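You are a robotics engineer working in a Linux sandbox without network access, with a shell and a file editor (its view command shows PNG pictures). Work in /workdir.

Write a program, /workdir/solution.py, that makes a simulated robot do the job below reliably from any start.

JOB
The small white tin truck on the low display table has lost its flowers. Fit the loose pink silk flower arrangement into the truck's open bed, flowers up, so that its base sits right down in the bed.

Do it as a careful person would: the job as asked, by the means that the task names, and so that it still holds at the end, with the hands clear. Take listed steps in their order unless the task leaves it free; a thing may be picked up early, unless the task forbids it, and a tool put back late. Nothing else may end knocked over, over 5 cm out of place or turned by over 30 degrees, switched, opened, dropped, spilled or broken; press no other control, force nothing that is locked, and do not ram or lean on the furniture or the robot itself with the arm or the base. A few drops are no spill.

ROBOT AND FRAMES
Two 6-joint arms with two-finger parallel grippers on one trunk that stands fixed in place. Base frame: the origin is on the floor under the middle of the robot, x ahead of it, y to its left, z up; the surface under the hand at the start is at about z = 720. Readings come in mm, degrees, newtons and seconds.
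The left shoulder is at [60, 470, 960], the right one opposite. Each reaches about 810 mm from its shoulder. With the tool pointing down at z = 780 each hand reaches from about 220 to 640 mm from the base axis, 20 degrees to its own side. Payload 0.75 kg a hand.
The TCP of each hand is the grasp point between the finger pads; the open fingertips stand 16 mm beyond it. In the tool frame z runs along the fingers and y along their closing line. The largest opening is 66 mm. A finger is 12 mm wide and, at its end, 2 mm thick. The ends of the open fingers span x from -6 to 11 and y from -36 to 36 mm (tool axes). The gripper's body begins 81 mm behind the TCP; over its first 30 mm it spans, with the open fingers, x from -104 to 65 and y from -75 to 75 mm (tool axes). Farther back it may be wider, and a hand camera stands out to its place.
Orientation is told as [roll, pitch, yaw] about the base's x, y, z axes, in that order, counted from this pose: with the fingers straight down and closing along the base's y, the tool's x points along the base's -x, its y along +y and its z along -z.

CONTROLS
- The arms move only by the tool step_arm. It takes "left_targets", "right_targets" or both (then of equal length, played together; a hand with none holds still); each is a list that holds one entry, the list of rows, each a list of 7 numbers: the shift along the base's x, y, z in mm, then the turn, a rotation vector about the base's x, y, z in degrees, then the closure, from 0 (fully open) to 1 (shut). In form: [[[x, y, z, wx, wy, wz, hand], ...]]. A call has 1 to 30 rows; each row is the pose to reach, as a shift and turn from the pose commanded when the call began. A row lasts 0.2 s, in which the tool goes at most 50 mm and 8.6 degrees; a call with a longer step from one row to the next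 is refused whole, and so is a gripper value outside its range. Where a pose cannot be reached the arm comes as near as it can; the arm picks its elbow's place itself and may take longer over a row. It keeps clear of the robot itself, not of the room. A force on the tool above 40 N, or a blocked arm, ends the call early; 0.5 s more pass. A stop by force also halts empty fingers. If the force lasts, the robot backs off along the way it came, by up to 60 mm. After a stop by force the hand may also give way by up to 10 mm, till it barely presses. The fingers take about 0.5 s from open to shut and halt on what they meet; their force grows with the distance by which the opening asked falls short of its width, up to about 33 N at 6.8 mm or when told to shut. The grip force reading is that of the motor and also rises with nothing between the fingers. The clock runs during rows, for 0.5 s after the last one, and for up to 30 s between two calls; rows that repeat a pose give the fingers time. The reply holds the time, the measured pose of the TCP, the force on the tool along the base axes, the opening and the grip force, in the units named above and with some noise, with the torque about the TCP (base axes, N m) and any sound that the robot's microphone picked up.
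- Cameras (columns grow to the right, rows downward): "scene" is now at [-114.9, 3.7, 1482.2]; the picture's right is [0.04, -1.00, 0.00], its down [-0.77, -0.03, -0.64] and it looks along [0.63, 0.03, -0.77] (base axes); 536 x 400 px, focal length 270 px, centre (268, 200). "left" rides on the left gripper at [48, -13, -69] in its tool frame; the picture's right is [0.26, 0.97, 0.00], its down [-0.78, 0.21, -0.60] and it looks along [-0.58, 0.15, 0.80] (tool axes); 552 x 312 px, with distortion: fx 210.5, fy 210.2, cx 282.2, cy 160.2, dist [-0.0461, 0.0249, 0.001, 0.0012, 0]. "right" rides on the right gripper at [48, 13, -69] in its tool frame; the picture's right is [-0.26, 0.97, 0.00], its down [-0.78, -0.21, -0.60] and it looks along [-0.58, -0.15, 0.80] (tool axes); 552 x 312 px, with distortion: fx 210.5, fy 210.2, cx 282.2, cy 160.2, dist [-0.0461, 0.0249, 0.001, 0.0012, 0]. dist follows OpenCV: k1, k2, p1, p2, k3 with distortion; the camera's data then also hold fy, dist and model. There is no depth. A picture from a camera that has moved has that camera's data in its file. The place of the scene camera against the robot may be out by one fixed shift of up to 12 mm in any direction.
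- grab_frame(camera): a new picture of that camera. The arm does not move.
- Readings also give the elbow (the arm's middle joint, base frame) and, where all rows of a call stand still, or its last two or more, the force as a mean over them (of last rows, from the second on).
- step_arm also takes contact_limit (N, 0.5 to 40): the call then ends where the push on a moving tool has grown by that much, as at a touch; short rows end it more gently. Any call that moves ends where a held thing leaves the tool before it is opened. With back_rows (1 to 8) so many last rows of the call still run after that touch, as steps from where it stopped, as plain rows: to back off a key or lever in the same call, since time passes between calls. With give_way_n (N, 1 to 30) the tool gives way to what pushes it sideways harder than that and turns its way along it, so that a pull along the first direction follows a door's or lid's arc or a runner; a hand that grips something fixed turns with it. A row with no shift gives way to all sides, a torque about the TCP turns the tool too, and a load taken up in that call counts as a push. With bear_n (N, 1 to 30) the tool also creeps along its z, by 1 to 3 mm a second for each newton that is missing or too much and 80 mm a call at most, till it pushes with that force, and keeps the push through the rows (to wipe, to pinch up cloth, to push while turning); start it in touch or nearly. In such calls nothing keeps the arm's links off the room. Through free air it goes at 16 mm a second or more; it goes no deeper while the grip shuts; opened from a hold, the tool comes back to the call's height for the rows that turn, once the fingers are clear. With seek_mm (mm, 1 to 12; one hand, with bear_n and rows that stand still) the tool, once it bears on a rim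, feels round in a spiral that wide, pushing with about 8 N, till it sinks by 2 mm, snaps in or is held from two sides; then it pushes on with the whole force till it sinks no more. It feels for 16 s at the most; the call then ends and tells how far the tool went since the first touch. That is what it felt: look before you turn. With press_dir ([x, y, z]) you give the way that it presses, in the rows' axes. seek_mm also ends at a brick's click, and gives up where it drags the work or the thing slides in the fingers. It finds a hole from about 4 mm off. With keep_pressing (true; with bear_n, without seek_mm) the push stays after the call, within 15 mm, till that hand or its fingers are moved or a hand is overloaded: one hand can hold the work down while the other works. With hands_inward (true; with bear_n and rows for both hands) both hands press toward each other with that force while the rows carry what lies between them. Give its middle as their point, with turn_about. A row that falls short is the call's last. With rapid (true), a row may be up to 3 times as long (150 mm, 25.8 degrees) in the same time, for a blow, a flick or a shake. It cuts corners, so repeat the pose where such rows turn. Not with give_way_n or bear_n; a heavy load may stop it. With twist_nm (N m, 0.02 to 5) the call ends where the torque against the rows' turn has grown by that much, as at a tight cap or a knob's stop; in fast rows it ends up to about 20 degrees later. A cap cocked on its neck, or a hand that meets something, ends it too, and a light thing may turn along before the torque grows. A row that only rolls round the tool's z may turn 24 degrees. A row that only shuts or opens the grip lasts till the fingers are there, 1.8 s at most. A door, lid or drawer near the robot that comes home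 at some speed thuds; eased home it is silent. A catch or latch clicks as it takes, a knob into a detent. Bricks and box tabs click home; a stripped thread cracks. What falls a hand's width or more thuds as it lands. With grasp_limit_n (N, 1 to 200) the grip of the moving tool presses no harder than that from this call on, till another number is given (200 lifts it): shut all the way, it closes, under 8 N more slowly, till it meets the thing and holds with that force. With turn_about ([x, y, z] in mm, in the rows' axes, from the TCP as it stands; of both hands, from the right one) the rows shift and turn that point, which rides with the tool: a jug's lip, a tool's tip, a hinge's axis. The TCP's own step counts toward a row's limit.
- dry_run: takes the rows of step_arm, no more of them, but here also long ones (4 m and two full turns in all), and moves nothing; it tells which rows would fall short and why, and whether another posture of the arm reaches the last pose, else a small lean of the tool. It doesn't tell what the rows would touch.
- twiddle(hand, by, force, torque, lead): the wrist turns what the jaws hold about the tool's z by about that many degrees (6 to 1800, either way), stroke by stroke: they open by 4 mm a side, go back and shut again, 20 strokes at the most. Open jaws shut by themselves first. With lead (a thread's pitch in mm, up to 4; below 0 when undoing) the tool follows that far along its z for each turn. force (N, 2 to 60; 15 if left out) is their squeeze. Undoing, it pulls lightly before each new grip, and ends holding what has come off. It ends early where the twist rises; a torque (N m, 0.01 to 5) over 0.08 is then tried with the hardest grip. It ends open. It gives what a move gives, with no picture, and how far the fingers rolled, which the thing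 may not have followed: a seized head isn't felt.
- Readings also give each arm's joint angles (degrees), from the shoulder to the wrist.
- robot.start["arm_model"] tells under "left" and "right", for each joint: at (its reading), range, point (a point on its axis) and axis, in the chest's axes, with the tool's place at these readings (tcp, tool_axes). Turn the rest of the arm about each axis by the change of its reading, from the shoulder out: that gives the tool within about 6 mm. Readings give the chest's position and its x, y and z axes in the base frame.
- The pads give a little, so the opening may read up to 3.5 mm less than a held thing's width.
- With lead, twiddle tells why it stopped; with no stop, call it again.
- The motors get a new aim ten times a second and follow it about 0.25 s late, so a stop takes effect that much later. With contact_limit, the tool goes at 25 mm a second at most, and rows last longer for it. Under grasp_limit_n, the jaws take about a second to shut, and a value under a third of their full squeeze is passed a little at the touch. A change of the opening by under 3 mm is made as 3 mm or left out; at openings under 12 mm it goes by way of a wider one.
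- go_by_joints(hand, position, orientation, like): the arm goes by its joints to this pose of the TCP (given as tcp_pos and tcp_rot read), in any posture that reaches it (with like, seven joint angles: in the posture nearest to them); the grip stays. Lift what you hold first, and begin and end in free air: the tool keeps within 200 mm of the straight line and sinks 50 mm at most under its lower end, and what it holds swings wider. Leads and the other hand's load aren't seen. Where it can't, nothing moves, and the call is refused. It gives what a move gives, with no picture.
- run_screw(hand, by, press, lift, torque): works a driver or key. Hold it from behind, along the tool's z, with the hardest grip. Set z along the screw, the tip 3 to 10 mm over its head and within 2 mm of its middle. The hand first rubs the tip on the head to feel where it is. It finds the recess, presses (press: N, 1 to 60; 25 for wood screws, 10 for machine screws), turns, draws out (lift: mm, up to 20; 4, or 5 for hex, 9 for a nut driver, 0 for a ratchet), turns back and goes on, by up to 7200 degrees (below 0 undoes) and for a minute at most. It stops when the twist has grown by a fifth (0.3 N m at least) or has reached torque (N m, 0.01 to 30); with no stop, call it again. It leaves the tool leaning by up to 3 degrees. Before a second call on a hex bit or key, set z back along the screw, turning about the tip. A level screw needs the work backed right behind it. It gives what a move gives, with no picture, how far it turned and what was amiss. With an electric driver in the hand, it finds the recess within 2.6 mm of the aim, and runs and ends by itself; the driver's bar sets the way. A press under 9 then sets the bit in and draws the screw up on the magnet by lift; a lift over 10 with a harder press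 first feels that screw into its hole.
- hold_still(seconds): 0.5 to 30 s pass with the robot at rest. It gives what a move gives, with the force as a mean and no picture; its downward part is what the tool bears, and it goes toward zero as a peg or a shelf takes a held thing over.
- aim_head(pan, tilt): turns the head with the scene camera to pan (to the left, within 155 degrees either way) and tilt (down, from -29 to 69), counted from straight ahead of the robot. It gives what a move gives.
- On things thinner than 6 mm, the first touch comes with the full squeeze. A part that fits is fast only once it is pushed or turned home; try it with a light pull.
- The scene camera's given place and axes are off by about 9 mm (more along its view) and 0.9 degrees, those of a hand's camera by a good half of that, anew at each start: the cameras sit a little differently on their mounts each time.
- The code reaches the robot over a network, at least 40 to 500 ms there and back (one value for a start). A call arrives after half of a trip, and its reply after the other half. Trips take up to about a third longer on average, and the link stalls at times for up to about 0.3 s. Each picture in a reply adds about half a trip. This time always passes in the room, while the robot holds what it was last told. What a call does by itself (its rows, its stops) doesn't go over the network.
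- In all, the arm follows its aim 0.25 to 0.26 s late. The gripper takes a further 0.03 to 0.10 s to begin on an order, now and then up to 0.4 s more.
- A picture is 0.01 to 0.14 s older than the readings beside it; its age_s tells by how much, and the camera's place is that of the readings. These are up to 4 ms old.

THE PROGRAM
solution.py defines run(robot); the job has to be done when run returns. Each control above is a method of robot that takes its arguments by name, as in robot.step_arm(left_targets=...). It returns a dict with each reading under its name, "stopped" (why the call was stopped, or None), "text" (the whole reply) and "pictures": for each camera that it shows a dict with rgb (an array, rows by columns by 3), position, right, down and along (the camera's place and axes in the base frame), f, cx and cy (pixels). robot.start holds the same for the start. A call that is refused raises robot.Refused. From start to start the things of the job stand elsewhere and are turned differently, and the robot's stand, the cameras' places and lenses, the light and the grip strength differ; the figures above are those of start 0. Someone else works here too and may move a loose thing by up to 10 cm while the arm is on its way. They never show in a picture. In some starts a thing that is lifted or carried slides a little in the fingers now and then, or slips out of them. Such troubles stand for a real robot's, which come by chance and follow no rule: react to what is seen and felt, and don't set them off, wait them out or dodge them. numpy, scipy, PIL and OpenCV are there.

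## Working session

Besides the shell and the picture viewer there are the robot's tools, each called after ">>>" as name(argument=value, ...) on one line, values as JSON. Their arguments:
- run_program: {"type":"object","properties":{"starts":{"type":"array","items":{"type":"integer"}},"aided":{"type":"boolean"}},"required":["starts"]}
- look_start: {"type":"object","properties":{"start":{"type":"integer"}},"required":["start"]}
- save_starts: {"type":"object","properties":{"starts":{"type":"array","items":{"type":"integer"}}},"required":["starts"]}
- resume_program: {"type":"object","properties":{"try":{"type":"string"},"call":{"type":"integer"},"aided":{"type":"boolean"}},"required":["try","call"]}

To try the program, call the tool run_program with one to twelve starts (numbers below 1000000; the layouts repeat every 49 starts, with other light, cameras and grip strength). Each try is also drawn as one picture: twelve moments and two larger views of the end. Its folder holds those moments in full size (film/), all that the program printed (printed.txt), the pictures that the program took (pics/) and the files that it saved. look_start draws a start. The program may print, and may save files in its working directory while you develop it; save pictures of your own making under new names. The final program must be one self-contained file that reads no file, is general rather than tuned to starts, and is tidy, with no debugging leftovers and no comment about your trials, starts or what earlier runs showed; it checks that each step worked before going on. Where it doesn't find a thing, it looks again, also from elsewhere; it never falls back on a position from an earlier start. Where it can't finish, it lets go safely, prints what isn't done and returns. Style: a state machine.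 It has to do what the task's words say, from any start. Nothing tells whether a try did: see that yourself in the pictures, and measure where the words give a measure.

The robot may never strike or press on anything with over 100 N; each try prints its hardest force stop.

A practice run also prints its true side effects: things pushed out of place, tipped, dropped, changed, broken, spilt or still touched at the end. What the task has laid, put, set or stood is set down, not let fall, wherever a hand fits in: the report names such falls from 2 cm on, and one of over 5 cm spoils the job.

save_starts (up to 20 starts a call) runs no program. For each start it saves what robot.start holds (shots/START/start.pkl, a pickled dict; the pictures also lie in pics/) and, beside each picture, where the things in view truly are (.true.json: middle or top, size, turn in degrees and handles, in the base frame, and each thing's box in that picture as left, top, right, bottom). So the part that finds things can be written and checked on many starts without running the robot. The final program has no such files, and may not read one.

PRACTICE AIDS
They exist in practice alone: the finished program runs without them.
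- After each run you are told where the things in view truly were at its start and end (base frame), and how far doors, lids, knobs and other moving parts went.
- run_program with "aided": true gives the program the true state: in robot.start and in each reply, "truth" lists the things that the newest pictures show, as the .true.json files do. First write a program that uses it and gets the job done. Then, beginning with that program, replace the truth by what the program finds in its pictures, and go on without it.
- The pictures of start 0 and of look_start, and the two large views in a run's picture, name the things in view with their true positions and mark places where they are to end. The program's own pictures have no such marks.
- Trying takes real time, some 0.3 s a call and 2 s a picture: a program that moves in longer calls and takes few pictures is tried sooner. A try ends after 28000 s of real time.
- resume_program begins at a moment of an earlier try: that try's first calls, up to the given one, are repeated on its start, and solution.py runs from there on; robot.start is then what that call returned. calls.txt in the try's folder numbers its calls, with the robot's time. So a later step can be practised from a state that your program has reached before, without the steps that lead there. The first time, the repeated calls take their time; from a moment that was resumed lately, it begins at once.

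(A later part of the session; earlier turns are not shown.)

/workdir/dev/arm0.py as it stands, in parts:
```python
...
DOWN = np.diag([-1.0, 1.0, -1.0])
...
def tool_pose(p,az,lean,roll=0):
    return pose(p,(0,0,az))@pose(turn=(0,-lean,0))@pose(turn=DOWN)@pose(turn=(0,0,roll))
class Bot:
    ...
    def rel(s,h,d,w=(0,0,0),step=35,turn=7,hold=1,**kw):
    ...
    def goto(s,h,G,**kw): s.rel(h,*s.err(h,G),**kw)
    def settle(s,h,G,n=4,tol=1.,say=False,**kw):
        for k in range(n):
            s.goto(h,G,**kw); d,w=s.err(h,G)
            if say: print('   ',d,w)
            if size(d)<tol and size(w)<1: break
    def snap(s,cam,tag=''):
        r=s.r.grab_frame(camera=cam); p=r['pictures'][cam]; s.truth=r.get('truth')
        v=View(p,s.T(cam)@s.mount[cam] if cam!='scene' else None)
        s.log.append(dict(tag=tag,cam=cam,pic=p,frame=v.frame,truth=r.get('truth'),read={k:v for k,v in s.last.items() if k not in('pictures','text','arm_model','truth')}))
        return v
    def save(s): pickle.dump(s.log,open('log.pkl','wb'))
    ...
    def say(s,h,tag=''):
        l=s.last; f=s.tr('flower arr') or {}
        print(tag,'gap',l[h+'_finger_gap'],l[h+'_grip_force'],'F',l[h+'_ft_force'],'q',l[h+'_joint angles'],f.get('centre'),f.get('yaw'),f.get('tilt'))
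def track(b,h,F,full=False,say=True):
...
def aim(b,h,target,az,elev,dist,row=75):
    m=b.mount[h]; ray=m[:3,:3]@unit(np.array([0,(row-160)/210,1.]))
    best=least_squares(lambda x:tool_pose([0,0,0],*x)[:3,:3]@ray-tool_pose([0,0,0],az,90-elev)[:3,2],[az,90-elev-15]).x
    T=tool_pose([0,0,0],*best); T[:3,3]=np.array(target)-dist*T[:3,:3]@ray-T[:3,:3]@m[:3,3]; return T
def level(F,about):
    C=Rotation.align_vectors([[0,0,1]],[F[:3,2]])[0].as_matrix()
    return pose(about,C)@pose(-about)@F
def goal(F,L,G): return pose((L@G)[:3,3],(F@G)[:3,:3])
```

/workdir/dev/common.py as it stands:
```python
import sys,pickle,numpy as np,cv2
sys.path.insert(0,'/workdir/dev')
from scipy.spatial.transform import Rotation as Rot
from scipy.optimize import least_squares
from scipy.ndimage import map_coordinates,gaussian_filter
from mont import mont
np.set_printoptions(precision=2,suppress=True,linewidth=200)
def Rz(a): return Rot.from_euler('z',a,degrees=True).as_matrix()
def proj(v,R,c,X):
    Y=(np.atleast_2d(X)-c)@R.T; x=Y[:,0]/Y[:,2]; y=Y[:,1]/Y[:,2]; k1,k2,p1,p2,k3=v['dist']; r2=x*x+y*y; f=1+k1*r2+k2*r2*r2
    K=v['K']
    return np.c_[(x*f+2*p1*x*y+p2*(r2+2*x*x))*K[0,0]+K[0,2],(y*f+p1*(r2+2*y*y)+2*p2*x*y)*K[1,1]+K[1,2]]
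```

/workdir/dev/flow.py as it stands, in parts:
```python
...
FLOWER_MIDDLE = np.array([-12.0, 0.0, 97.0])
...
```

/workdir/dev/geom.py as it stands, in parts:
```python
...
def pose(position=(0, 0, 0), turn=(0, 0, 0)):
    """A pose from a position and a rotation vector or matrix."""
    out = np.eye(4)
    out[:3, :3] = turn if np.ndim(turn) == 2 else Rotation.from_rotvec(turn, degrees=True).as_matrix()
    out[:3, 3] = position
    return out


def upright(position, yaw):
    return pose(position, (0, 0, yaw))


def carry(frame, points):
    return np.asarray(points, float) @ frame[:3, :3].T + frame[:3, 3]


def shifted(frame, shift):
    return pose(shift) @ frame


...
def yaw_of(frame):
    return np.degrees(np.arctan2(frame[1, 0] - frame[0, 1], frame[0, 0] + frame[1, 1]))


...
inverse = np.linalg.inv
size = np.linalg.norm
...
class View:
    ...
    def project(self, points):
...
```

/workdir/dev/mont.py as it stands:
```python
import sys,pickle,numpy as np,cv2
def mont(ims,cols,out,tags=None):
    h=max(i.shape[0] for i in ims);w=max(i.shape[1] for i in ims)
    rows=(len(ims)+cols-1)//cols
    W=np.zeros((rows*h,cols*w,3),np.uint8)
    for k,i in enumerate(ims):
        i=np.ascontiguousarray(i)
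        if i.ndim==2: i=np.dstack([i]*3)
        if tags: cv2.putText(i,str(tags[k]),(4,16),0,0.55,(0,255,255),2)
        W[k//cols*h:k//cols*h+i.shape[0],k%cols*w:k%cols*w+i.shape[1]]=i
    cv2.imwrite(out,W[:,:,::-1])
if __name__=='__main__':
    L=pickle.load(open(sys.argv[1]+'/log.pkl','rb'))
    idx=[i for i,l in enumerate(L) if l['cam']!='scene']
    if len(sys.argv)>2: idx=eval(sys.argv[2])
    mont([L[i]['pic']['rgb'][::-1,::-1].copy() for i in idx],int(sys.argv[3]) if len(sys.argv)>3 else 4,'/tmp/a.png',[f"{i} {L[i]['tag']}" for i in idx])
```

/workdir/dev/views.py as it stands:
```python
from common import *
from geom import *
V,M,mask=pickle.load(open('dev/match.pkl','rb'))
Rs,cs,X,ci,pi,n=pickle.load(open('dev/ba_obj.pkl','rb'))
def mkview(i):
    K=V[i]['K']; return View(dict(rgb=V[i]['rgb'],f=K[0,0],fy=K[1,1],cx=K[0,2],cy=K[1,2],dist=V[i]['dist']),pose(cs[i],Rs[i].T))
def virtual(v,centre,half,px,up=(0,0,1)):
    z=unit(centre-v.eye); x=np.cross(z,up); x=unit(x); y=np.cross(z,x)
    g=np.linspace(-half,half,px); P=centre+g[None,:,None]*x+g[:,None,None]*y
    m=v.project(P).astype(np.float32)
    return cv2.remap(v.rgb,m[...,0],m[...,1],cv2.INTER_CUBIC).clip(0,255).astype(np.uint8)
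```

View /tmp/a.png

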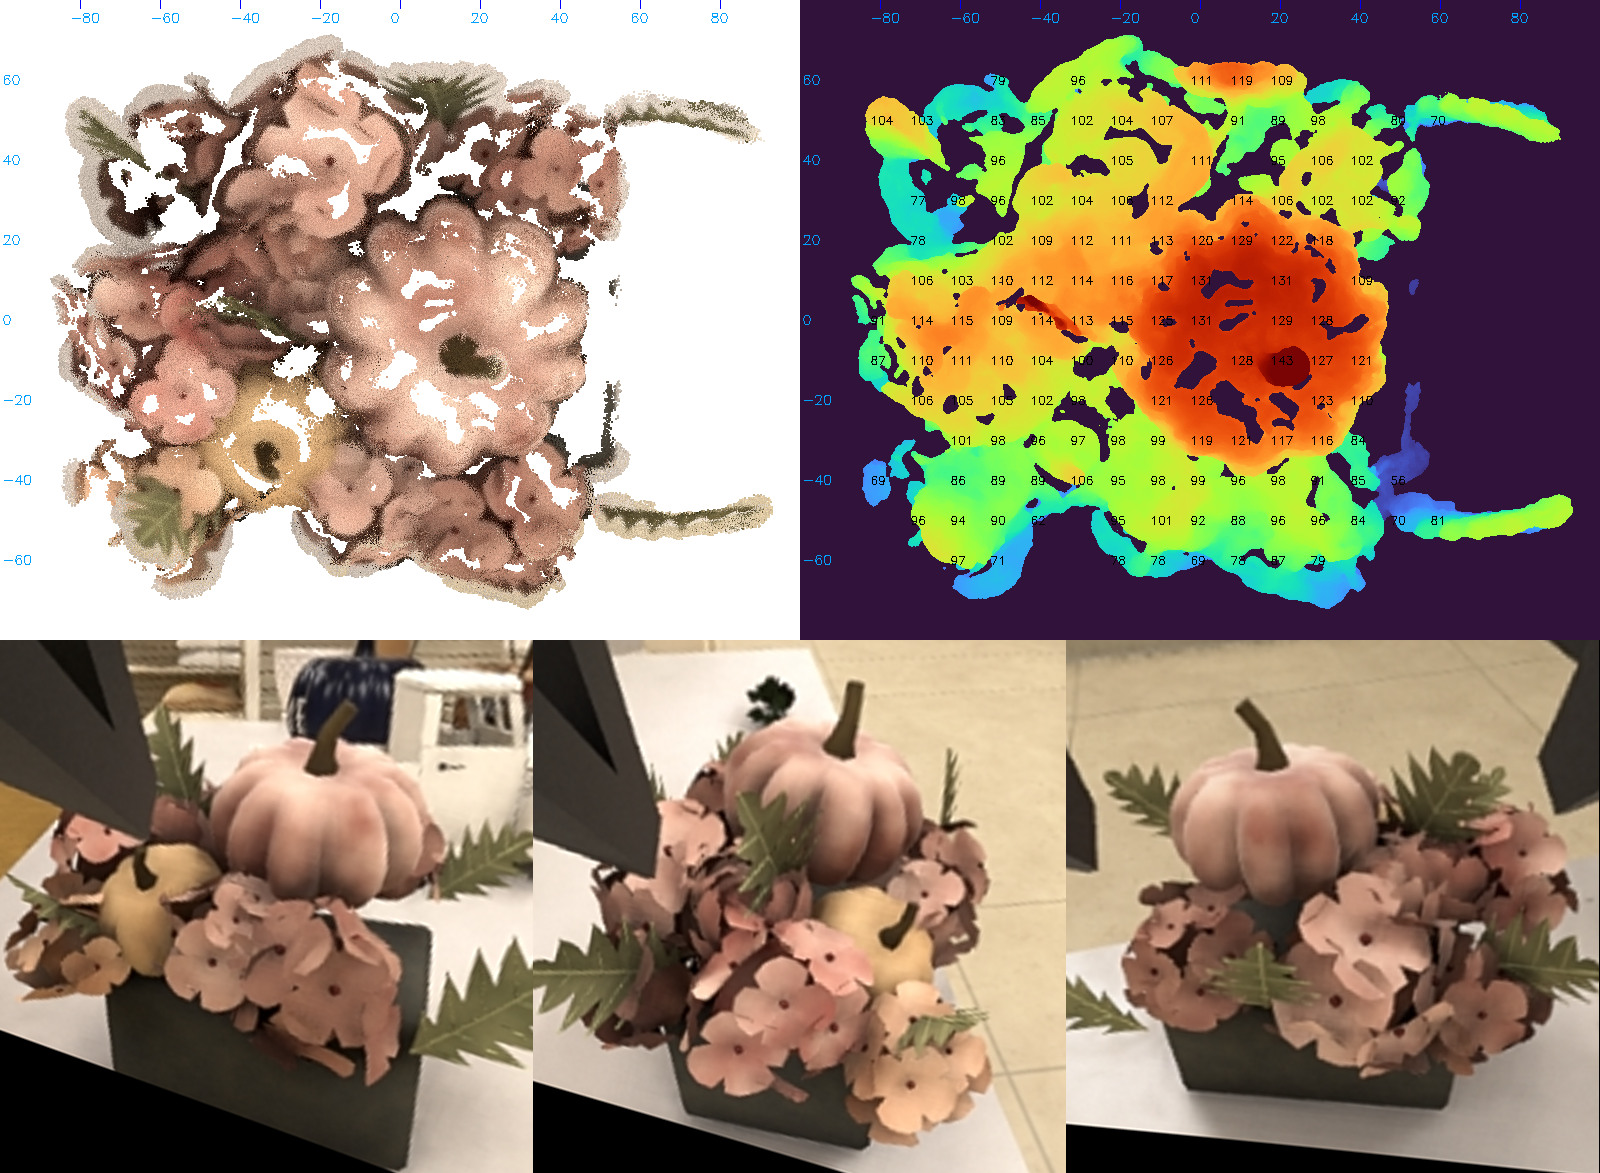

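```bash
cd /workdir; cat > dev/e7.py <<'E'
def run(robot):
    b=Bot(robot); h='right'
    def tr():
        f=b.tr('flower arr'); return upright([*f['centre'][:2],720],f['yaw'])
    F=tr()
    for name,p,az,lean,op in (('H1',[-64,-5,92],0,15,0),('fern',[-37,2,128],-30,10,.55),('H2',[-19,47,92],90,0,0),('yellow',[-33,-31,88],-45+180,0,.2),('H1',[-64,-5,90],0,45,0)):
        b.goto(h,aim(b,h,carry(F,FLOWER_MIDDLE),yaw_of(F)+az,70,200,80)); F=track(b,h,F,True); L=level(F,b.T(h)[:3,3])
        G=tool_pose(p,az,lean)@pose([-5,0,-2]); b.grip[h]=op
        b.settle(h,goal(F,L,G@pose([0,0,-75])),n=2); F=track(b,h,F); L=level(F,b.T(h)[:3,3])
        b.settle(h,goal(F,L,G@pose([0,0,-40])),n=3); b.snap(h,name)
        b.settle(h,goal(F,L,G),n=2,step=5,contact_limit=14)
        b.snap(h,name); b.say(h,name+str((inverse(L)@b.T(h)@pose([5,0,2]))[:3,3]))
        b.grip[h]=1; b.rel(h,(0,0,0),hold=4); b.snap(h,'closed'); b.say(h,'closed')
        T=b.T(h); b.rel(h,(0,0,50),step=8); b.snap(h,'lift'); b.say(h,'lift')
        for d in ((0,50,0),(0,-50,0)): b.rel(h,d,step=20)
        b.snap(h,'shaken'); b.say(h,'shaken')
        b.settle(h,T,n=1,step=8); b.grip[h]=op; b.rel(h,(0,0,0),hold=4); b.rel(h,-90*T[:3,2],step=10); b.grip[h]=0; b.snap(h,'end'); b.say(h,'end'); F=tr()
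    b.save()
E
sed -i "s/'F',l\[h+'_ft_force'\],'q',l\[h+'_joint angles'\],/'z',l[h+'_tcp_pos'][2],/" dev/arm0.py
cat dev/geom.py dev/flow.py dev/fing.py dev/arm0.py dev/e7.py > solution.py
```

```text
(no output)
```

>>> run_program(starts=[4], aided=true)

```text
start 4: the program ran to its end; ended at 157 s after 114 calls; force stops 0; side effects: none; picture: runs/013_start4/film.png
truly, at the start (base frame, mm): small silk flower arrangement middle [412.0, -213.0, 793.0], turned -19.0 degrees; third top-shelf truck bed top [467.0, 50.0, 751.0], turned 0.0 degrees; third top-shelf truck rear wheels middle [458.0, 50.0, 747.0], turned to 0.0 degrees (shut 0.0, open 360.0); small tin truck middle [555.0, 50.0, 804.0], turned 0.0 degrees; boxwood sprig middle [747.0, -227.0, 740.0], turned 0.0 degrees
truly, at the end (base frame, mm): small silk flower arrangement middle [441.0, -85.0, 785.0], turned -164.0 degrees; third top-shelf truck bed top [467.0, 50.0, 751.0], turned 0.0 degrees; small tin truck middle [555.0, 50.0, 804.0], turned 0.0 degrees; boxwood sprig middle [747.0, -227.0, 740.0], turned 0.0 degrees; third top-shelf truck front wheels middle [645.0, 50.0, 747.0], turned to 0.2 degrees (shut 0.0, open 360.0)
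truly, parts that move: third top-shelf truck rear wheels turns from 0 (shut) to 360 (open) degrees: 0 at the start, 0 to 0.2 on the way, 0.2 at the end; third top-shelf truck front wheels turns from 0 (shut) to 360 (open) degrees: 0 at the start, 0 to 0.2 on the way, 0.2 at the end
826.1 [445.0, -165.0, 793.0] -9.0 0
end gap 65.9 0.1 z 910.5 [446.0, -163.0, 793.0] -12.0 0
fit 14.0 [ 453.1 -168.5  729.4] -6.6 4.3
fit 12.8 [ 451.3 -162.4  731. ] -6.3 3.9
fern[-36.7   0.7 124.9] gap 30.1 0.1 z 856.0 [446.0, -163.0, 793.0] -12.0 0
closed gap 8.6 28.3 z 856.3 [444.0, -168.0, 793.0] -18.0 0
lift gap 8.3 28.1 z 886.2 [438.0, -175.0, 822.0] -19.0 3
shaken gap 8.3 27.6 z 890.2 [439.0, -170.0, 826.0] -20.0 3
end gap 29.4 0.0 z 940.5 [449.0, -160.0, 793.0] -14.0 0
fit 13.9 [ 457.5 -170.5  726. ] -9.5 4.8
nofit 3.487359238286312
STOP stopped in row 7 (right hand): the force on the tool changed by as much as was asked; the commanded pose now lies on the row's line, as far along as the tool got
STOP stopped in row 4 (right hand): the force on the tool changed by as much as was asked; the commanded pose now lies on the row's line, as far along as the tool got
H2[-17.9  48.9 112.3] gap 65.9 0.0 z 835.4 [448.0, -160.0, 793.0] -14.0 0
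closed gap 48.0 26.7 z 837.4 [447.0, -162.0, 794.0] -15.0 1
lift gap 47.0 24.1 z 867.0 [445.0, -160.0, 817.0] -15.0 8
STOP stopped in row 4 (right hand): the held thing left the tool; the commanded pose is now the measured one
shaken gap 0.0 20.5 z 878.8 [433.0, -100.0, 793.0] -10.0 0
end gap 28.5 0.0 z 920.7 [439.0, -102.0, 848.0] -8.0 4
fit 4.2 [ 364.4 -105.   721.2] 153.5 5.6
nofit 3.719379508902484
STOP stopped in row 2 (right hand): the force on the tool changed by as much as was asked; the commanded pose now lies on the row's line, as far along as the tool got
yellow[-47.3 -30.  200.9] gap 28.5 0.1 z 918.7 [412.0, -92.0, 853.0] 129.0 9
closed gap 0.0 24.9 z 919.7 [420.0, -110.0, 851.0] 141.0 10
lift gap 0.0 24.5 z 972.3 [422.0, -110.0, 903.0] 143.0 10
shaken gap 0.0 25.7 z 955.4 [419.0, -126.0, 887.0] 143.0 11
end gap 3.8 0.0 z 1000.0 [435.0, -110.0, 935.0] 145.0 8
nofit 0
nofit 0.0
STOP stopped in row 2 (right hand): the force on the tool changed by as much as was asked; the commanded pose now lies on the row's line, as far along as the tool got
STOP stopped in row 3 (right hand): the force on the tool changed by as much as was asked; the commanded pose now lies on the row's line, as far along as the tool got
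H1[-89.2   1.4 120.9] gap 65.6 0.1 z 845.8 [441.0, -85.0, 785.0] -164.0 66
closed gap 0.0 19.4 z 849.4 [441.0, -85.0, 785.0] -164.0 66
lift gap 0.0 19.4 z 871.3 [441.0, -85.0, 785.0] -164.0 66
shaken gap 0.0 19.3 z 868.4 [441.0, -85.0, 785.0] -164.0 66
end gap 65.9 0.0 z 872.3 [441.0, -85.0, 785.0] -164.0 66
```

```bash
cd /workdir; head -12 runs/013_start4/printed.txt; python3 dev/mont.py runs/013_start4 "[3,4,5,11,12,13,19,20,21,22,23,27]" 3 && echo ok
```

```text
fit 11.0 [ 419.4 -219.4  728.7] -14.0 4.5
fit 9.3 [ 423.3 -153.7  729.9] -13.6 4.4
STOP stopped in row 4 (right hand): the force on the tool changed by as much as was asked; the commanded pose now lies on the row's line, as far along as the tool got
H1[-63.7   0.8  98.1] gap 65.9 0.0 z 828.5 [431.0, -161.0, 793.0] -21.0 0
closed gap 50.2 27.4 z 828.9 [434.0, -157.0, 794.0] -22.0 1
STOP stopped in row 3 (right hand): the held thing left the tool; the commanded pose is now the measured one
lift gap 0.0 18.6 z 836.0 [445.0, -165.0, 793.0] -9.0 0
shaken gap 0.0 18.8 z 826.1 [445.0, -165.0, 793.0] -9.0 0
end gap 65.9 0.1 z 910.5 [446.0, -163.0, 793.0] -12.0 0
fit 14.0 [ 453.1 -168.5  729.4] -6.6 4.3
fit 12.8 [ 451.3 -162.4  731. ] -6.3 3.9
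fern[-36.7   0.7 124.9] gap 30.1 0.1 z 856.0 [446.0, -163.0, 793.0] -12.0 0
ok
```

View /tmp/a.png

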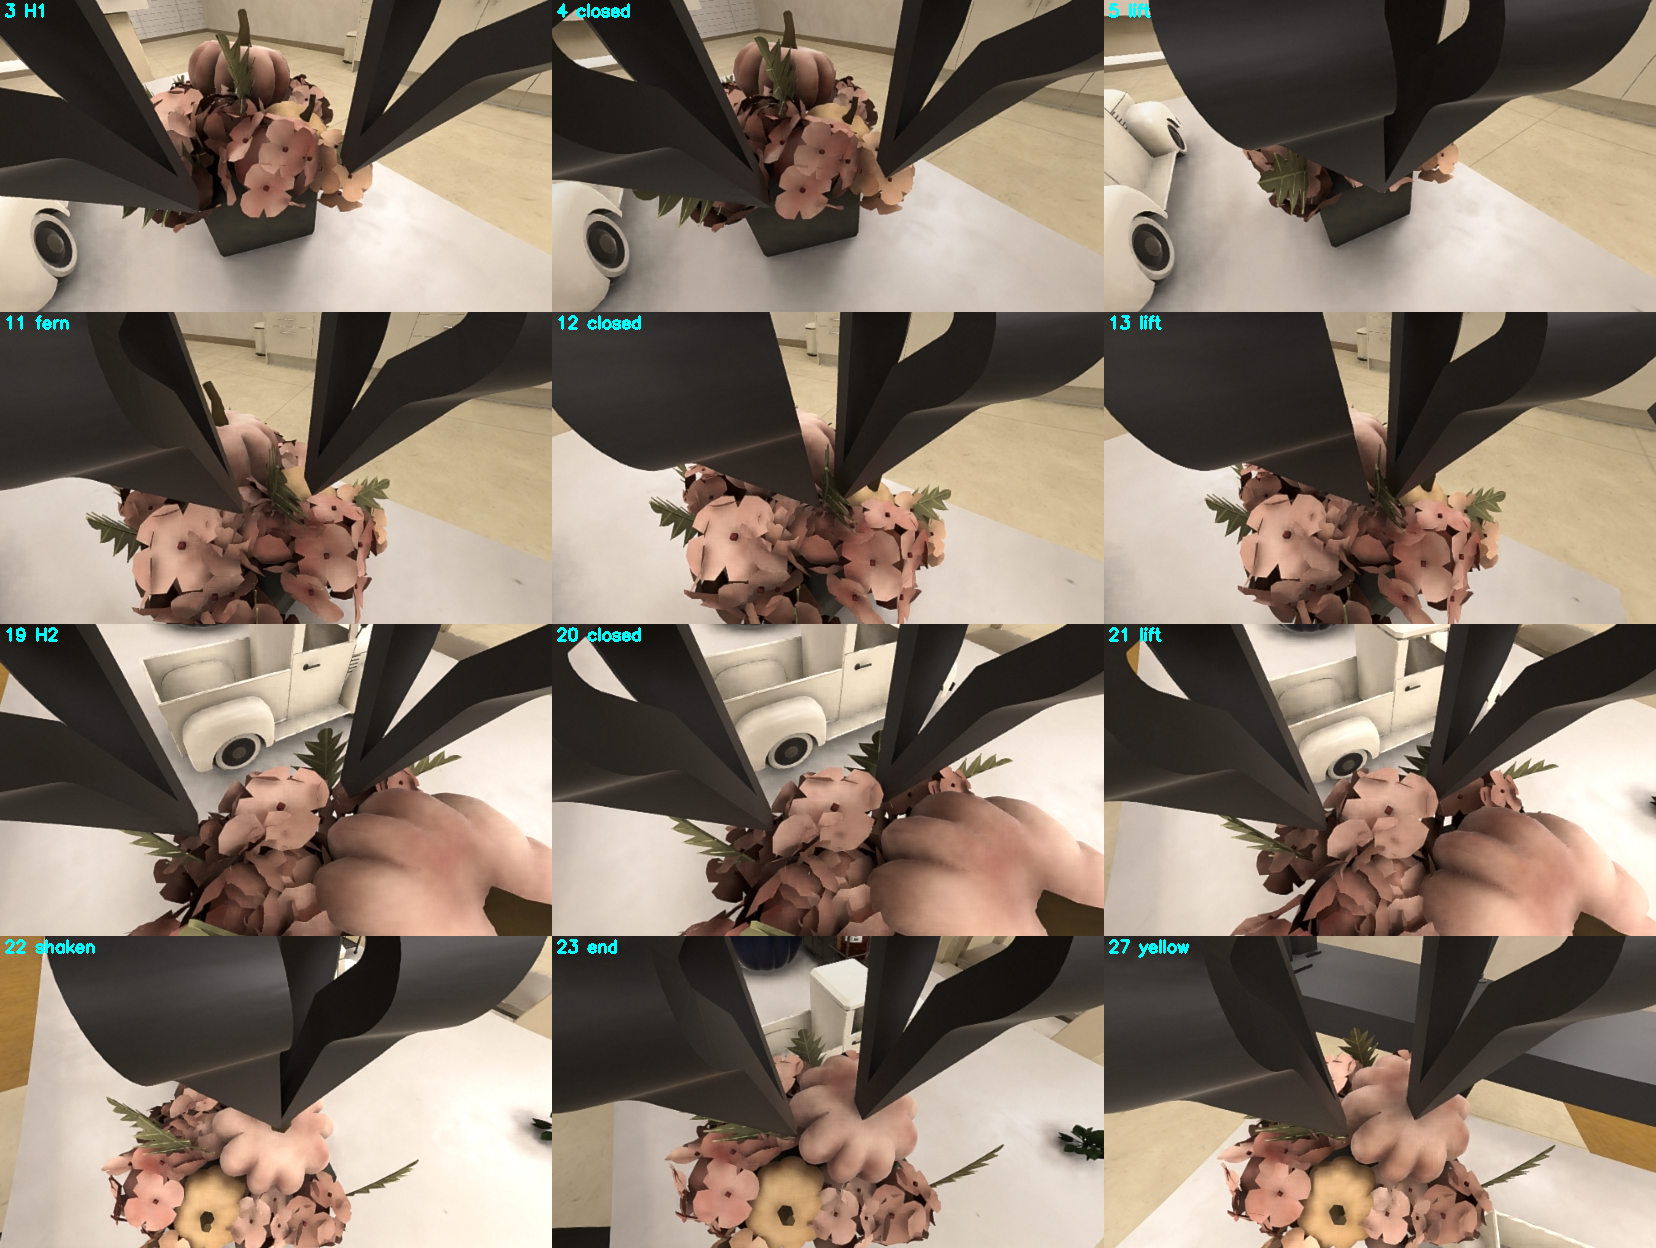

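```bash
cd /workdir; cat > /tmp/t.py <<'E'
import sys; sys.path.insert(0,'dev')
from views import *
def plane(v,fr,half,px):
    g=np.linspace(-half,half,px); P=carry(fr,np.dstack([*np.meshgrid(g,-g),np.zeros((px,px))]))
    m=v.project(P).astype(np.float32); im=cv2.remap(v.rgb,m[...,0],m[...,1],cv2.INTER_CUBIC).clip(0,255).astype(np.uint8)
    for k in range(-20,21,10):
        for j in range(-20,21,10): cv2.circle(im,(int(px/2+k*px/2/half),int(px/2+j*px/2/half)),1,(0,0,255),-1)
    return im
c=np.array([-37,2,125.]); ims=[];tags=[]
a=np.radians(-27); ex=np.array([np.cos(a),np.sin(a),0]); ez=np.array([0,0,1.]); fr=pose(c,np.c_[ex,ez,np.cross(ex,ez)])
for i in (76,75,73,57,47,46): ims.append(plane(mkview(i),fr,28,260)); tags.append(i)
for i in (52,51,50,90,53,54): ims.append(virtual(mkview(i),c,28,260)); tags.append(i)
for i in (33,34,32,35,89,7): ims.append(plane(mkview(i),pose(c),28,260)); tags.append(i)
for i in (76,75,55,56,78,88): ims.append(virtual(mkview(i),np.array([18,-10,135.]),16,260)); tags.append(i)
mont(ims,6,'/tmp/a.png',tags)
E
python3 /tmp/t.py
```

```text
(no output)
```

View /tmp/a.png

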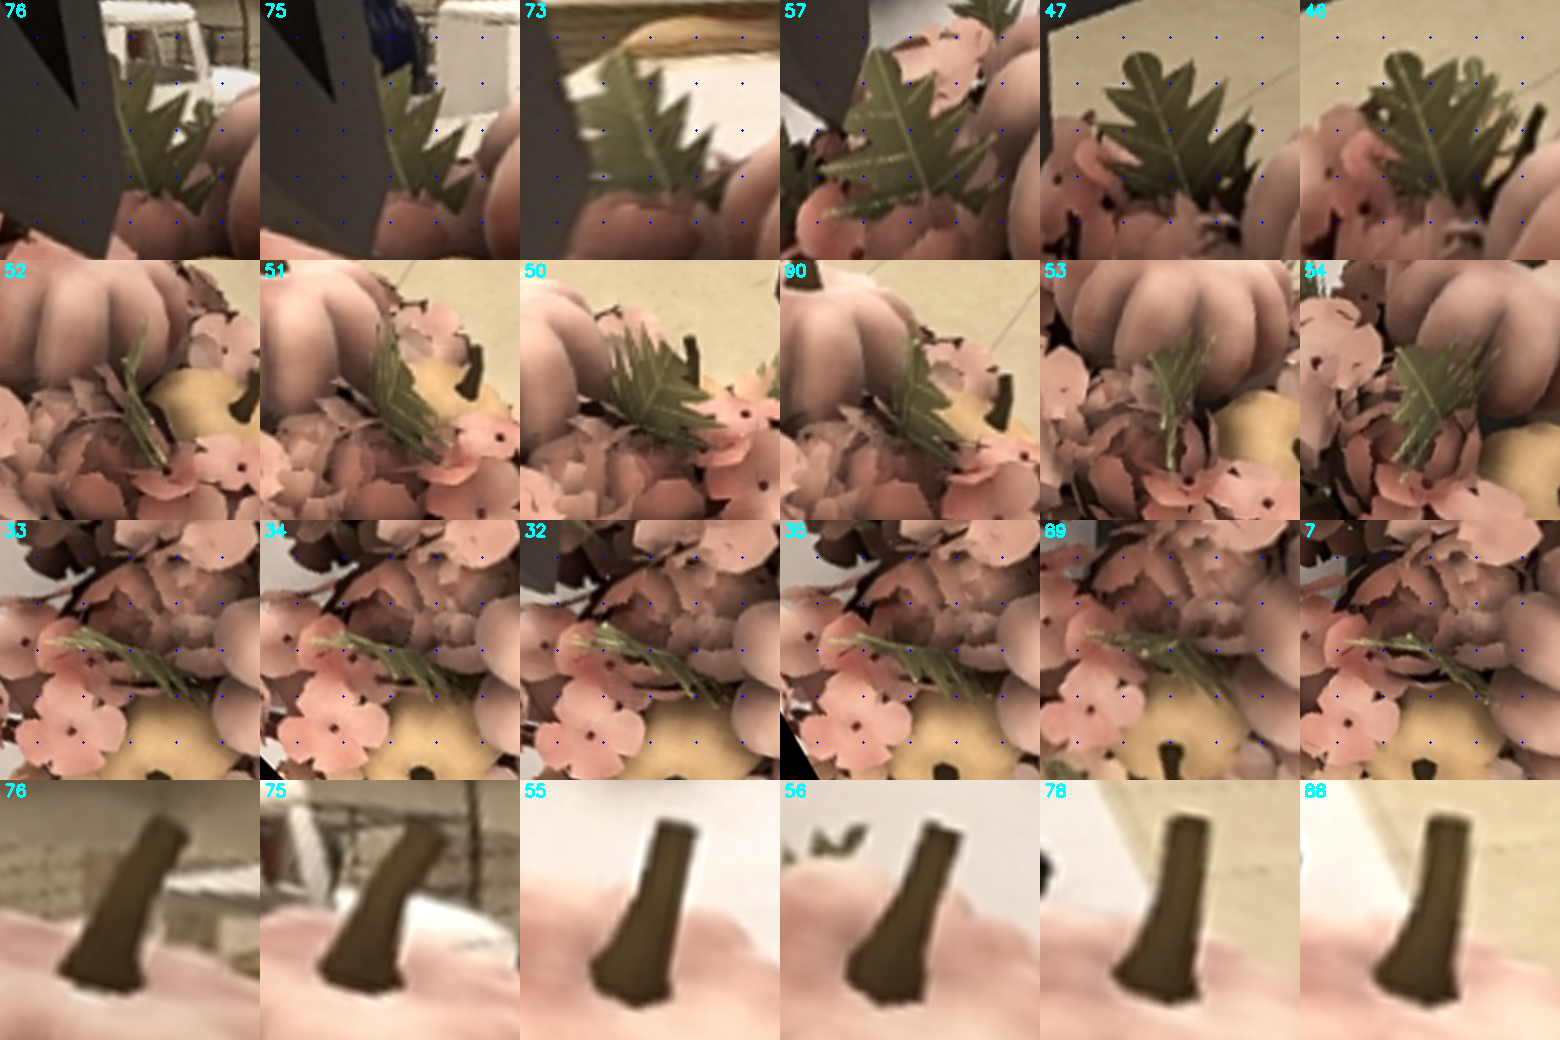

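```bash
cd /workdir; cat > dev/e8.py <<'E'
def wrap(a): return (a+180)%360-180
def run(robot):
    b=Bot(robot); h='right'
    def tr():
        f=b.tr('flower arr'); return upright([*f['centre'][:2],720],f['yaw'])
    def rel():
        f=b.tr('flower arr'); T=b.T(h); return f"gap {b.last[h+'_finger_gap']} rel {(np.array(f['centre'])-T[:3,3])@T[:3,:3]} yaw {wrap(f['yaw']-yaw_of(T@pose(turn=DOWN))):.0f} tilt {f['tilt']} z {f['centre'][2]}" if f else 'unseen'
    F=tr(); q1=np.degrees(np.arctan2(F[1,3]+470,F[0,3]-60))
    az=min((-23,157),key=lambda a:abs(wrap(yaw_of(F)+a-q1))); print('az',az)
    for rep in range(2):
        b.goto(h,aim(b,h,carry(F,FLOWER_MIDDLE),yaw_of(F)+az,76,200,80)); F=track(b,h,F,True,say=False); L=level(F,b.T(h)[:3,3])
        G=tool_pose([-39,2,116],az,0)@pose([-5,0,-12]); b.grip[h]=0
        for up in (60,35):
            b.settle(h,goal(F,L,shifted(G,[0,0,up])),n=2); F=track(b,h,F,say=False); L=level(F,b.T(h)[:3,3])
        b.grip[h]=.55
        b.settle(h,goal(F,L,shifted(G,[0,0,25])),n=2)
        b.settle(h,goal(F,L,G),n=2,step=5,contact_limit=14)
        b.snap(h,'at'); print('at',(inverse(L)@b.T(h)@pose([5,0,12]))[:3,3],rel())
        b.grip[h]=1; b.rel(h,(0,0,0),hold=4); b.snap(h,'closed'); print(' closed',rel())
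        T=b.T(h); b.rel(h,(0,0,60),step=10); b.snap(h,'lift'); print(' lift',rel())
        for k in range(2):
            for s in (1,-1): b.rel(h,(0,0,0),(0,0,50*s),turn=5); b.rel(h,(-30*s,-20*s,20*s),step=10)
            b.snap(h,'shaken'); print(' shaken',rel())
            if b.last[h+'_finger_gap']<2: break
        if b.last[h+'_finger_gap']>2: b.settle(h,T,n=1,step=8)
        b.grip[h]=.55; b.rel(h,(0,0,0),hold=4); b.rel(h,(0,0,80),step=15); b.grip[h]=0; b.snap(h,'end'); F=tr()
    b.save()
E
cat dev/geom.py dev/flow.py dev/fing.py dev/arm0.py dev/e8.py > solution.py
```

```text
(no output)
```

>>> run_program(starts=[4,1,2,3,5,7], aided=true)

```text
start 4: the program ran to its end; ended at 81 s after 56 calls; force stops 0; side effects: none; picture: runs/014_start4/film.png
truly, at the start (base frame, mm): small silk flower arrangement middle [412.0, -213.0, 793.0], turned -19.0 degrees; third top-shelf truck bed top [467.0, 50.0, 751.0], turned 0.0 degrees; third top-shelf truck rear wheels middle [458.0, 50.0, 747.0], turned to 0.0 degrees (shut 0.0, open 360.0); small tin truck middle [555.0, 50.0, 804.0], turned 0.0 degrees; boxwood sprig middle [747.0, -227.0, 740.0], turned 0.0 degrees
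truly, at the end (base frame, mm): small silk flower arrangement middle [391.0, -209.0, 793.0], turned -26.0 degrees; third top-shelf truck bed top [467.0, 50.0, 751.0], turned 0.0 degrees; small tin truck middle [555.0, 50.0, 804.0], turned 0.0 degrees
truly, parts that move: third top-shelf truck rear wheels turns from 0 (shut) to 360 (open) degrees: 0 at the start, 0 to 0 on the way, 0 at the end; third top-shelf truck front wheels turns from 0 (shut) to 360 (open) degrees: 0 at the start, 0 to 0 on the way, 0 at the end
az -23
at [-37.7   1.3 115.6] gap 30.1 rel [-34.5   9.2  62.9] yaw 18 tilt 0 z 793.0
 closed gap 8.6 rel [-34.7   8.6  62.7] yaw 17 tilt 0 z 793.0
 lift gap 8.3 rel [-33.5   7.6  62.8] yaw 16 tilt 4 z 833.0
 shaken gap 8.3 rel [-33.5   7.8  63.1] yaw 16 tilt 2 z 847.0
 shaken gap 8.3 rel [-31.7   6.9  65.8] yaw 15 tilt 4 z 845.0
at [-39.    0.4 114.8] gap 30.1 rel [-35.9  10.5  62.5] yaw 18 tilt 0 z 793.0
 closed gap 8.3 rel [-37.1   6.   62.3] yaw 15 tilt 0 z 793.0
STOP stopped in row 7 (right hand): the held thing left the tool; the commanded pose is now the measured one
 lift gap 0.0 rel [-13.6   5.7 103.3] yaw 14 tilt 0 z 793.0
 shaken gap 0.0 rel [-14.8   8.9 105.4] yaw 14 tilt 0 z 793.0

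start 1: the program ran to its end; ended at 80 s after 55 calls; force stops 0; side effects: none; picture: runs/014_start1/film.png
truly, at the start (base frame, mm): small silk flower arrangement middle [336.0, -209.0, 793.0], turned 159.0 degrees; third top-shelf truck bed top [417.0, 50.0, 751.0], turned 0.0 degrees; small tin truck middle [505.0, 50.0, 804.0], turned 0.0 degrees; third top-shelf truck front wheels middle [595.0, 50.0, 747.0], turned to 0.0 degrees (shut 0.0, open 360.0); boxwood sprig middle [697.0, -227.0, 740.0], turned 0.0 degrees
truly, at the end (base frame, mm): small silk flower arrangement middle [398.0, -233.0, 793.0], turned -178.0 degrees; third top-shelf truck bed top [417.0, 50.0, 751.0], turned 0.0 degrees; small tin truck middle [505.0, 50.0, 804.0], turned 0.0 degrees; boxwood sprig middle [697.0, -227.0, 740.0], turned 0.0 degrees
truly, parts that move: third top-shelf truck front wheels turns from 0 (shut) to 360 (open) degrees: 0 at the start, 0 to 0 on the way, 0 at the end
az 157
at [-37.8   2.5 115.7] gap 30.0 rel [ 42.4 -15.5  59.7] yaw -159 tilt 0 z 793.0
 closed gap 8.4 rel [ 43.1 -14.4  59.4] yaw -162 tilt 0 z 793.0
 lift gap 8.4 rel [ 43.4 -14.5  59.2] yaw -162 tilt 2 z 835.0
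 shaken gap 8.2 rel [ 34.4 -14.2  66.9] yaw -162 tilt 8 z 842.0
 shaken gap 8.2 rel [ 34.7 -14.4  66.8] yaw -162 tilt 8 z 842.0
at [-38.6   0.9 115.7] gap 29.8 rel [ 42.3 -17.4  59.6] yaw -160 tilt 0 z 793.0
 closed gap 8.4 rel [ 43.  -15.1  58.6] yaw -162 tilt 1 z 794.0
 lift gap 8.4 rel [ 43.1 -13.8  58.8] yaw -162 tilt 2 z 835.0
STOP stopped in row 7 (right hand): the held thing left the tool; the commanded pose is now the measured one
 shaken gap 0.0 rel [-14.6  15.  107.9] yaw -115 tilt 0 z 793.0

start 2: the program ran to its end; ended at 92 s after 61 calls; force stops 0; side effects: none; picture: runs/014_start2/film.png
truly, at the start (base frame, mm): small silk flower arrangement middle [349.0, -147.0, 793.0], turned 4.0 degrees; third top-shelf truck bed top [517.0, 100.0, 751.0], turned 0.0 degrees; small tin truck middle [605.0, 100.0, 804.0], turned 0.0 degrees
truly, at the end (base frame, mm): small silk flower arrangement middle [426.0, -159.0, 793.0], turned -2.0 degrees; third top-shelf truck bed top [517.0, 100.0, 751.0], turned 0.0 degrees; third top-shelf truck rear wheels middle [508.0, 100.0, 747.0], turned to 0.0 degrees (shut 0.0, open 360.0); small tin truck middle [605.0, 100.0, 804.0], turned 0.0 degrees
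truly, parts that move: third top-shelf truck front wheels turns from 0 (shut) to 360 (open) degrees: 0 at the start, 0 to 0 on the way, 0 at the end; third top-shelf truck rear wheels turns from 0 (shut) to 360 (open) degrees: 0 at the start, 0 to 0 on the way, 0 at the end
az -23
at [-40.    0.4 116. ] gap 29.9 rel [-37.   18.7  60. ] yaw 18 tilt 0 z 793.0
 closed gap 8.6 rel [-36.8  15.   59.1] yaw 16 tilt 1 z 794.0
 lift gap 8.6 rel [-35.9  15.1  59.2] yaw 16 tilt 3 z 831.0
 shaken gap 8.3 rel [-28.2  16.3  73.2] yaw 16 tilt 9 z 834.0
 shaken gap 8.3 rel [-28.1  16.7  73.5] yaw 16 tilt 10 z 833.0
at [-38.8   1.7 116.9] gap 29.9 rel [-37.1  17.1  61.2] yaw 18 tilt 0 z 793.0
 closed gap 8.8 rel [-36.6  16.8  59.5] yaw 18 tilt 0 z 793.0
 lift gap 8.6 rel [-37.3  15.2  59.4] yaw 16 tilt 3 z 831.0
 shaken gap 8.6 rel [-37.3  14.9  59.2] yaw 16 tilt 2 z 849.0
 shaken gap 8.6 rel [-37.8  13.8  60.2] yaw 15 tilt 2 z 849.0

start 3: the program ran to its end; ended at 87 s after 62 calls; force stops 0; side effects: none; picture: runs/014_start3/film.png
truly, at the start (base frame, mm): small silk flower arrangement middle [292.0, -206.0, 793.0], turned -166.0 degrees; third top-shelf truck bed top [467.0, 50.0, 751.0], turned 0.0 degrees; third top-shelf truck rear wheels middle [458.0, 50.0, 747.0], turned to 0.0 degrees (shut 0.0, open 360.0); small tin truck middle [555.0, 50.0, 804.0], turned 0.0 degrees; boxwood sprig middle [747.0, -227.0, 740.0], turned 0.0 degrees
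truly, at the end (base frame, mm): small silk flower arrangement middle [302.0, -188.0, 793.0], turned -173.0 degrees; third top-shelf truck bed top [467.0, 50.0, 751.0], turned 0.0 degrees; third top-shelf truck rear wheels middle [458.0, 50.0, 747.0], turned to 0.0 degrees (shut 0.0, open 360.0); small tin truck middle [555.0, 50.0, 804.0], turned 0.0 degrees; boxwood sprig middle [747.0, -227.0, 740.0], turned 0.0 degrees
truly, parts that move: third top-shelf truck rear wheels turns from 0 (shut) to 360 (open) degrees: 0 at the start, 0 to 0 on the way, 0 at the end; third top-shelf truck front wheels turns from 0 (shut) to 360 (open) degrees: 0 at the start, 0 to 0 on the way, 0 at the end
az 157
at [-38.7   1.  115.2] gap 29.9 rel [ 41.3 -27.4  58.2] yaw -153 tilt 0 z 793.0
 closed gap 8.3 rel [ 41.  -25.   58.4] yaw -156 tilt 0 z 793.0
 lift gap 8.3 rel [ 41.7 -24.   59.1] yaw -156 tilt 1 z 837.0
 shaken gap 8.3 rel [ 41.8 -23.4  59. ] yaw -156 tilt 1 z 850.0
 shaken gap 8.3 rel [ 41.4 -23.7  59.1] yaw -156 tilt 1 z 848.0
at [-39.5   2.1 115.3] gap 29.9 rel [ 42.  -26.6  58.2] yaw -153 tilt 0 z 793.0
 closed gap 8.3 rel [ 42.  -24.6  58.1] yaw -156 tilt 0 z 793.0
 lift gap 8.3 rel [ 42.9 -23.8  57.9] yaw -156 tilt 2 z 837.0
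 shaken gap 8.3 rel [ 42.5 -23.1  58. ] yaw -156 tilt 1 z 850.0
 shaken gap 8.3 rel [ 42.4 -23.6  58. ] yaw -155 tilt 1 z 850.0

start 5: the program ran to its end; ended at 97 s after 62 calls; force stops 0; side effects: none; picture: runs/014_start5/film.png
truly, at the start (base frame, mm): small silk flower arrangement middle [410.0, -95.0, 793.0], turned -101.0 degrees; third top-shelf truck bed top [467.0, 100.0, 751.0], turned 0.0 degrees; third top-shelf truck rear wheels middle [458.0, 100.0, 747.0], turned to 0.0 degrees (shut 0.0, open 360.0); small tin truck middle [555.0, 100.0, 804.0], turned 0.0 degrees
truly, at the end (base frame, mm): small silk flower arrangement middle [472.0, -105.0, 793.0], turned -105.0 degrees; third top-shelf truck bed top [467.0, 100.0, 751.0], turned 0.0 degrees; third top-shelf truck rear wheels middle [458.0, 100.0, 747.0], turned to 0.0 degrees (shut 0.0, open 360.0); small tin truck middle [555.0, 100.0, 804.0], turned 0.0 degrees; third top-shelf truck front wheels middle [645.0, 100.0, 747.0], turned to 0.0 degrees (shut 0.0, open 360.0); boxwood sprig middle [747.0, -177.0, 740.0], turned 0.0 degrees
truly, parts that move: third top-shelf truck rear wheels turns from 0 (shut) to 360 (open) degrees: 0 at the start, 0 to 0 on the way, 0 at the end; third top-shelf truck front wheels turns from 0 (shut) to 360 (open) degrees: 0 at the start, 0 to 0 on the way, 0 at the end
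az 157
STOP stopped in row 4 (right hand): the force on the tool changed by as much as was asked; the commanded pose now lies on the row's line, as far along as the tool got
STOP stopped in row 2 (right hand): the force on the tool changed by as much as was asked; the commanded pose now lies on the row's line, as far along as the tool got
at [-34.6  -2.6 112.3] gap 30.0 rel [ 41.1 -22.1  57.3] yaw -158 tilt 0 z 793.0
 closed gap 8.2 rel [ 45.1 -20.1  65.4] yaw -159 tilt 0 z 793.0
 lift gap 8.2 rel [ 46.8 -18.8  63.9] yaw -159 tilt 2 z 827.0
 shaken gap 8.2 rel [ 39.7 -20.5  66.5] yaw -158 tilt 4 z 826.0
 shaken gap 8.2 rel [ 39.5 -20.3  66.6] yaw -159 tilt 4 z 826.0
STOP stopped in row 5 (right hand): the force on the tool changed by as much as was asked; the commanded pose now lies on the row's line, as far along as the tool got
STOP stopped in row 4 (right hand): the force on the tool changed by as much as was asked; the commanded pose now lies on the row's line, as far along as the tool got
at [-35.3  -3.  102.1] gap 30.0 rel [ 51.3 -20.4  65.2] yaw -158 tilt 0 z 793.0
 closed gap 7.8 rel [ 53.9 -20.4  69.9] yaw -159 tilt 0 z 793.0
 lift gap 7.8 rel [ 48.5 -20.4  65. ] yaw -159 tilt 1 z 807.0
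 shaken gap 7.8 rel [ 46.1 -21.1  71.1] yaw -159 tilt 4 z 816.0
 shaken gap 7.8 rel [ 46.6 -20.9  71.5] yaw -160 tilt 4 z 816.0

start 7: the program ran to its end; ended at 94 s after 62 calls; force stops 0; side effects: none; picture: runs/014_start7/film.png
truly, at the start (base frame, mm): small silk flower arrangement middle [397.0, -243.0, 793.0], turned -54.0 degrees; third top-shelf truck bed top [517.0, 0.0, 751.0], turned 0.0 degrees; small tin truck middle [605.0, 0.0, 804.0], turned 0.0 degrees
truly, at the end (base frame, mm): small silk flower arrangement middle [414.0, -226.0, 793.0], turned -47.0 degrees; third top-shelf truck bed top [517.0, 0.0, 751.0], turned 0.0 degrees; small tin truck middle [605.0, 0.0, 804.0], turned 0.0 degrees; third top-shelf truck front wheels middle [695.0, 0.0, 747.0], turned to 0.0 degrees (shut 0.0, open 360.0)
truly, parts that move: third top-shelf truck rear wheels turns from 0 (shut) to 360 (open) degrees: 0 at the start, 0 to 0 on the way, 0 at the end; third top-shelf truck front wheels turns from 0 (shut) to 360 (open) degrees: 0 at the start, 0 to 0 on the way, 0 at the end
az 157
at [-38.8   1.  116.5] gap 30.1 rel [ 44.3 -14.1  61.6] yaw -158 tilt 0 z 793.0
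 closed gap 8.6 rel [ 44.7 -12.4  61. ] yaw -159 tilt 0 z 793.0
 lift gap 8.5 rel [ 44.3 -11.3  60.8] yaw -160 tilt 2 z 834.0
 shaken gap 8.5 rel [ 36.2 -10.9  70.2] yaw -160 tilt 7 z 838.0
 shaken gap 8.1 rel [ 34.8 -12.5  75.1] yaw -159 tilt 9 z 835.0
at [-38.7   1.9 116.2] gap 30.1 rel [ 45.1 -12.8  61.4] yaw -158 tilt 0 z 793.0
 closed gap 8.6 rel [ 44.8 -13.1  61. ] yaw -158 tilt 0 z 793.0
 lift gap 4.5 rel [ 39.6 -18.4  77.1] yaw -154 tilt 1 z 818.0
 shaken gap 2.9 rel [ 30.9 -17.2  85.4] yaw -152 tilt 7 z 825.0
 shaken gap 2.9 rel [ 30.2 -16.8  86.3] yaw -153 tilt 8 z 823.0
```

```bash
cd /workdir; cat > /tmp/t.py <<'E'
import sys; sys.path.insert(0,'dev')
from views import *
B=inverse(upright([412,-213,720],-19)@pose([-3.5,0,0]))@upright([467,50,720],0)
ims=[];tags=[]
for i in range(93,105):
    v=mkview(i); d=carry(inverse(B),v.eye)-[40,0,70]
    ims.append(v.rgb.astype(np.uint8)[::-1,::-1].copy()); tags.append(f'{i} d{size(d):.0f} a{np.degrees(np.arctan2(-d[1],-d[0])):.0f} e{np.degrees(np.arcsin(d[2]/size(d))):.0f}')
mont(ims,3,'/tmp/a.png',tags)
E
python3 /tmp/t.py
```

```text
(no output)
```

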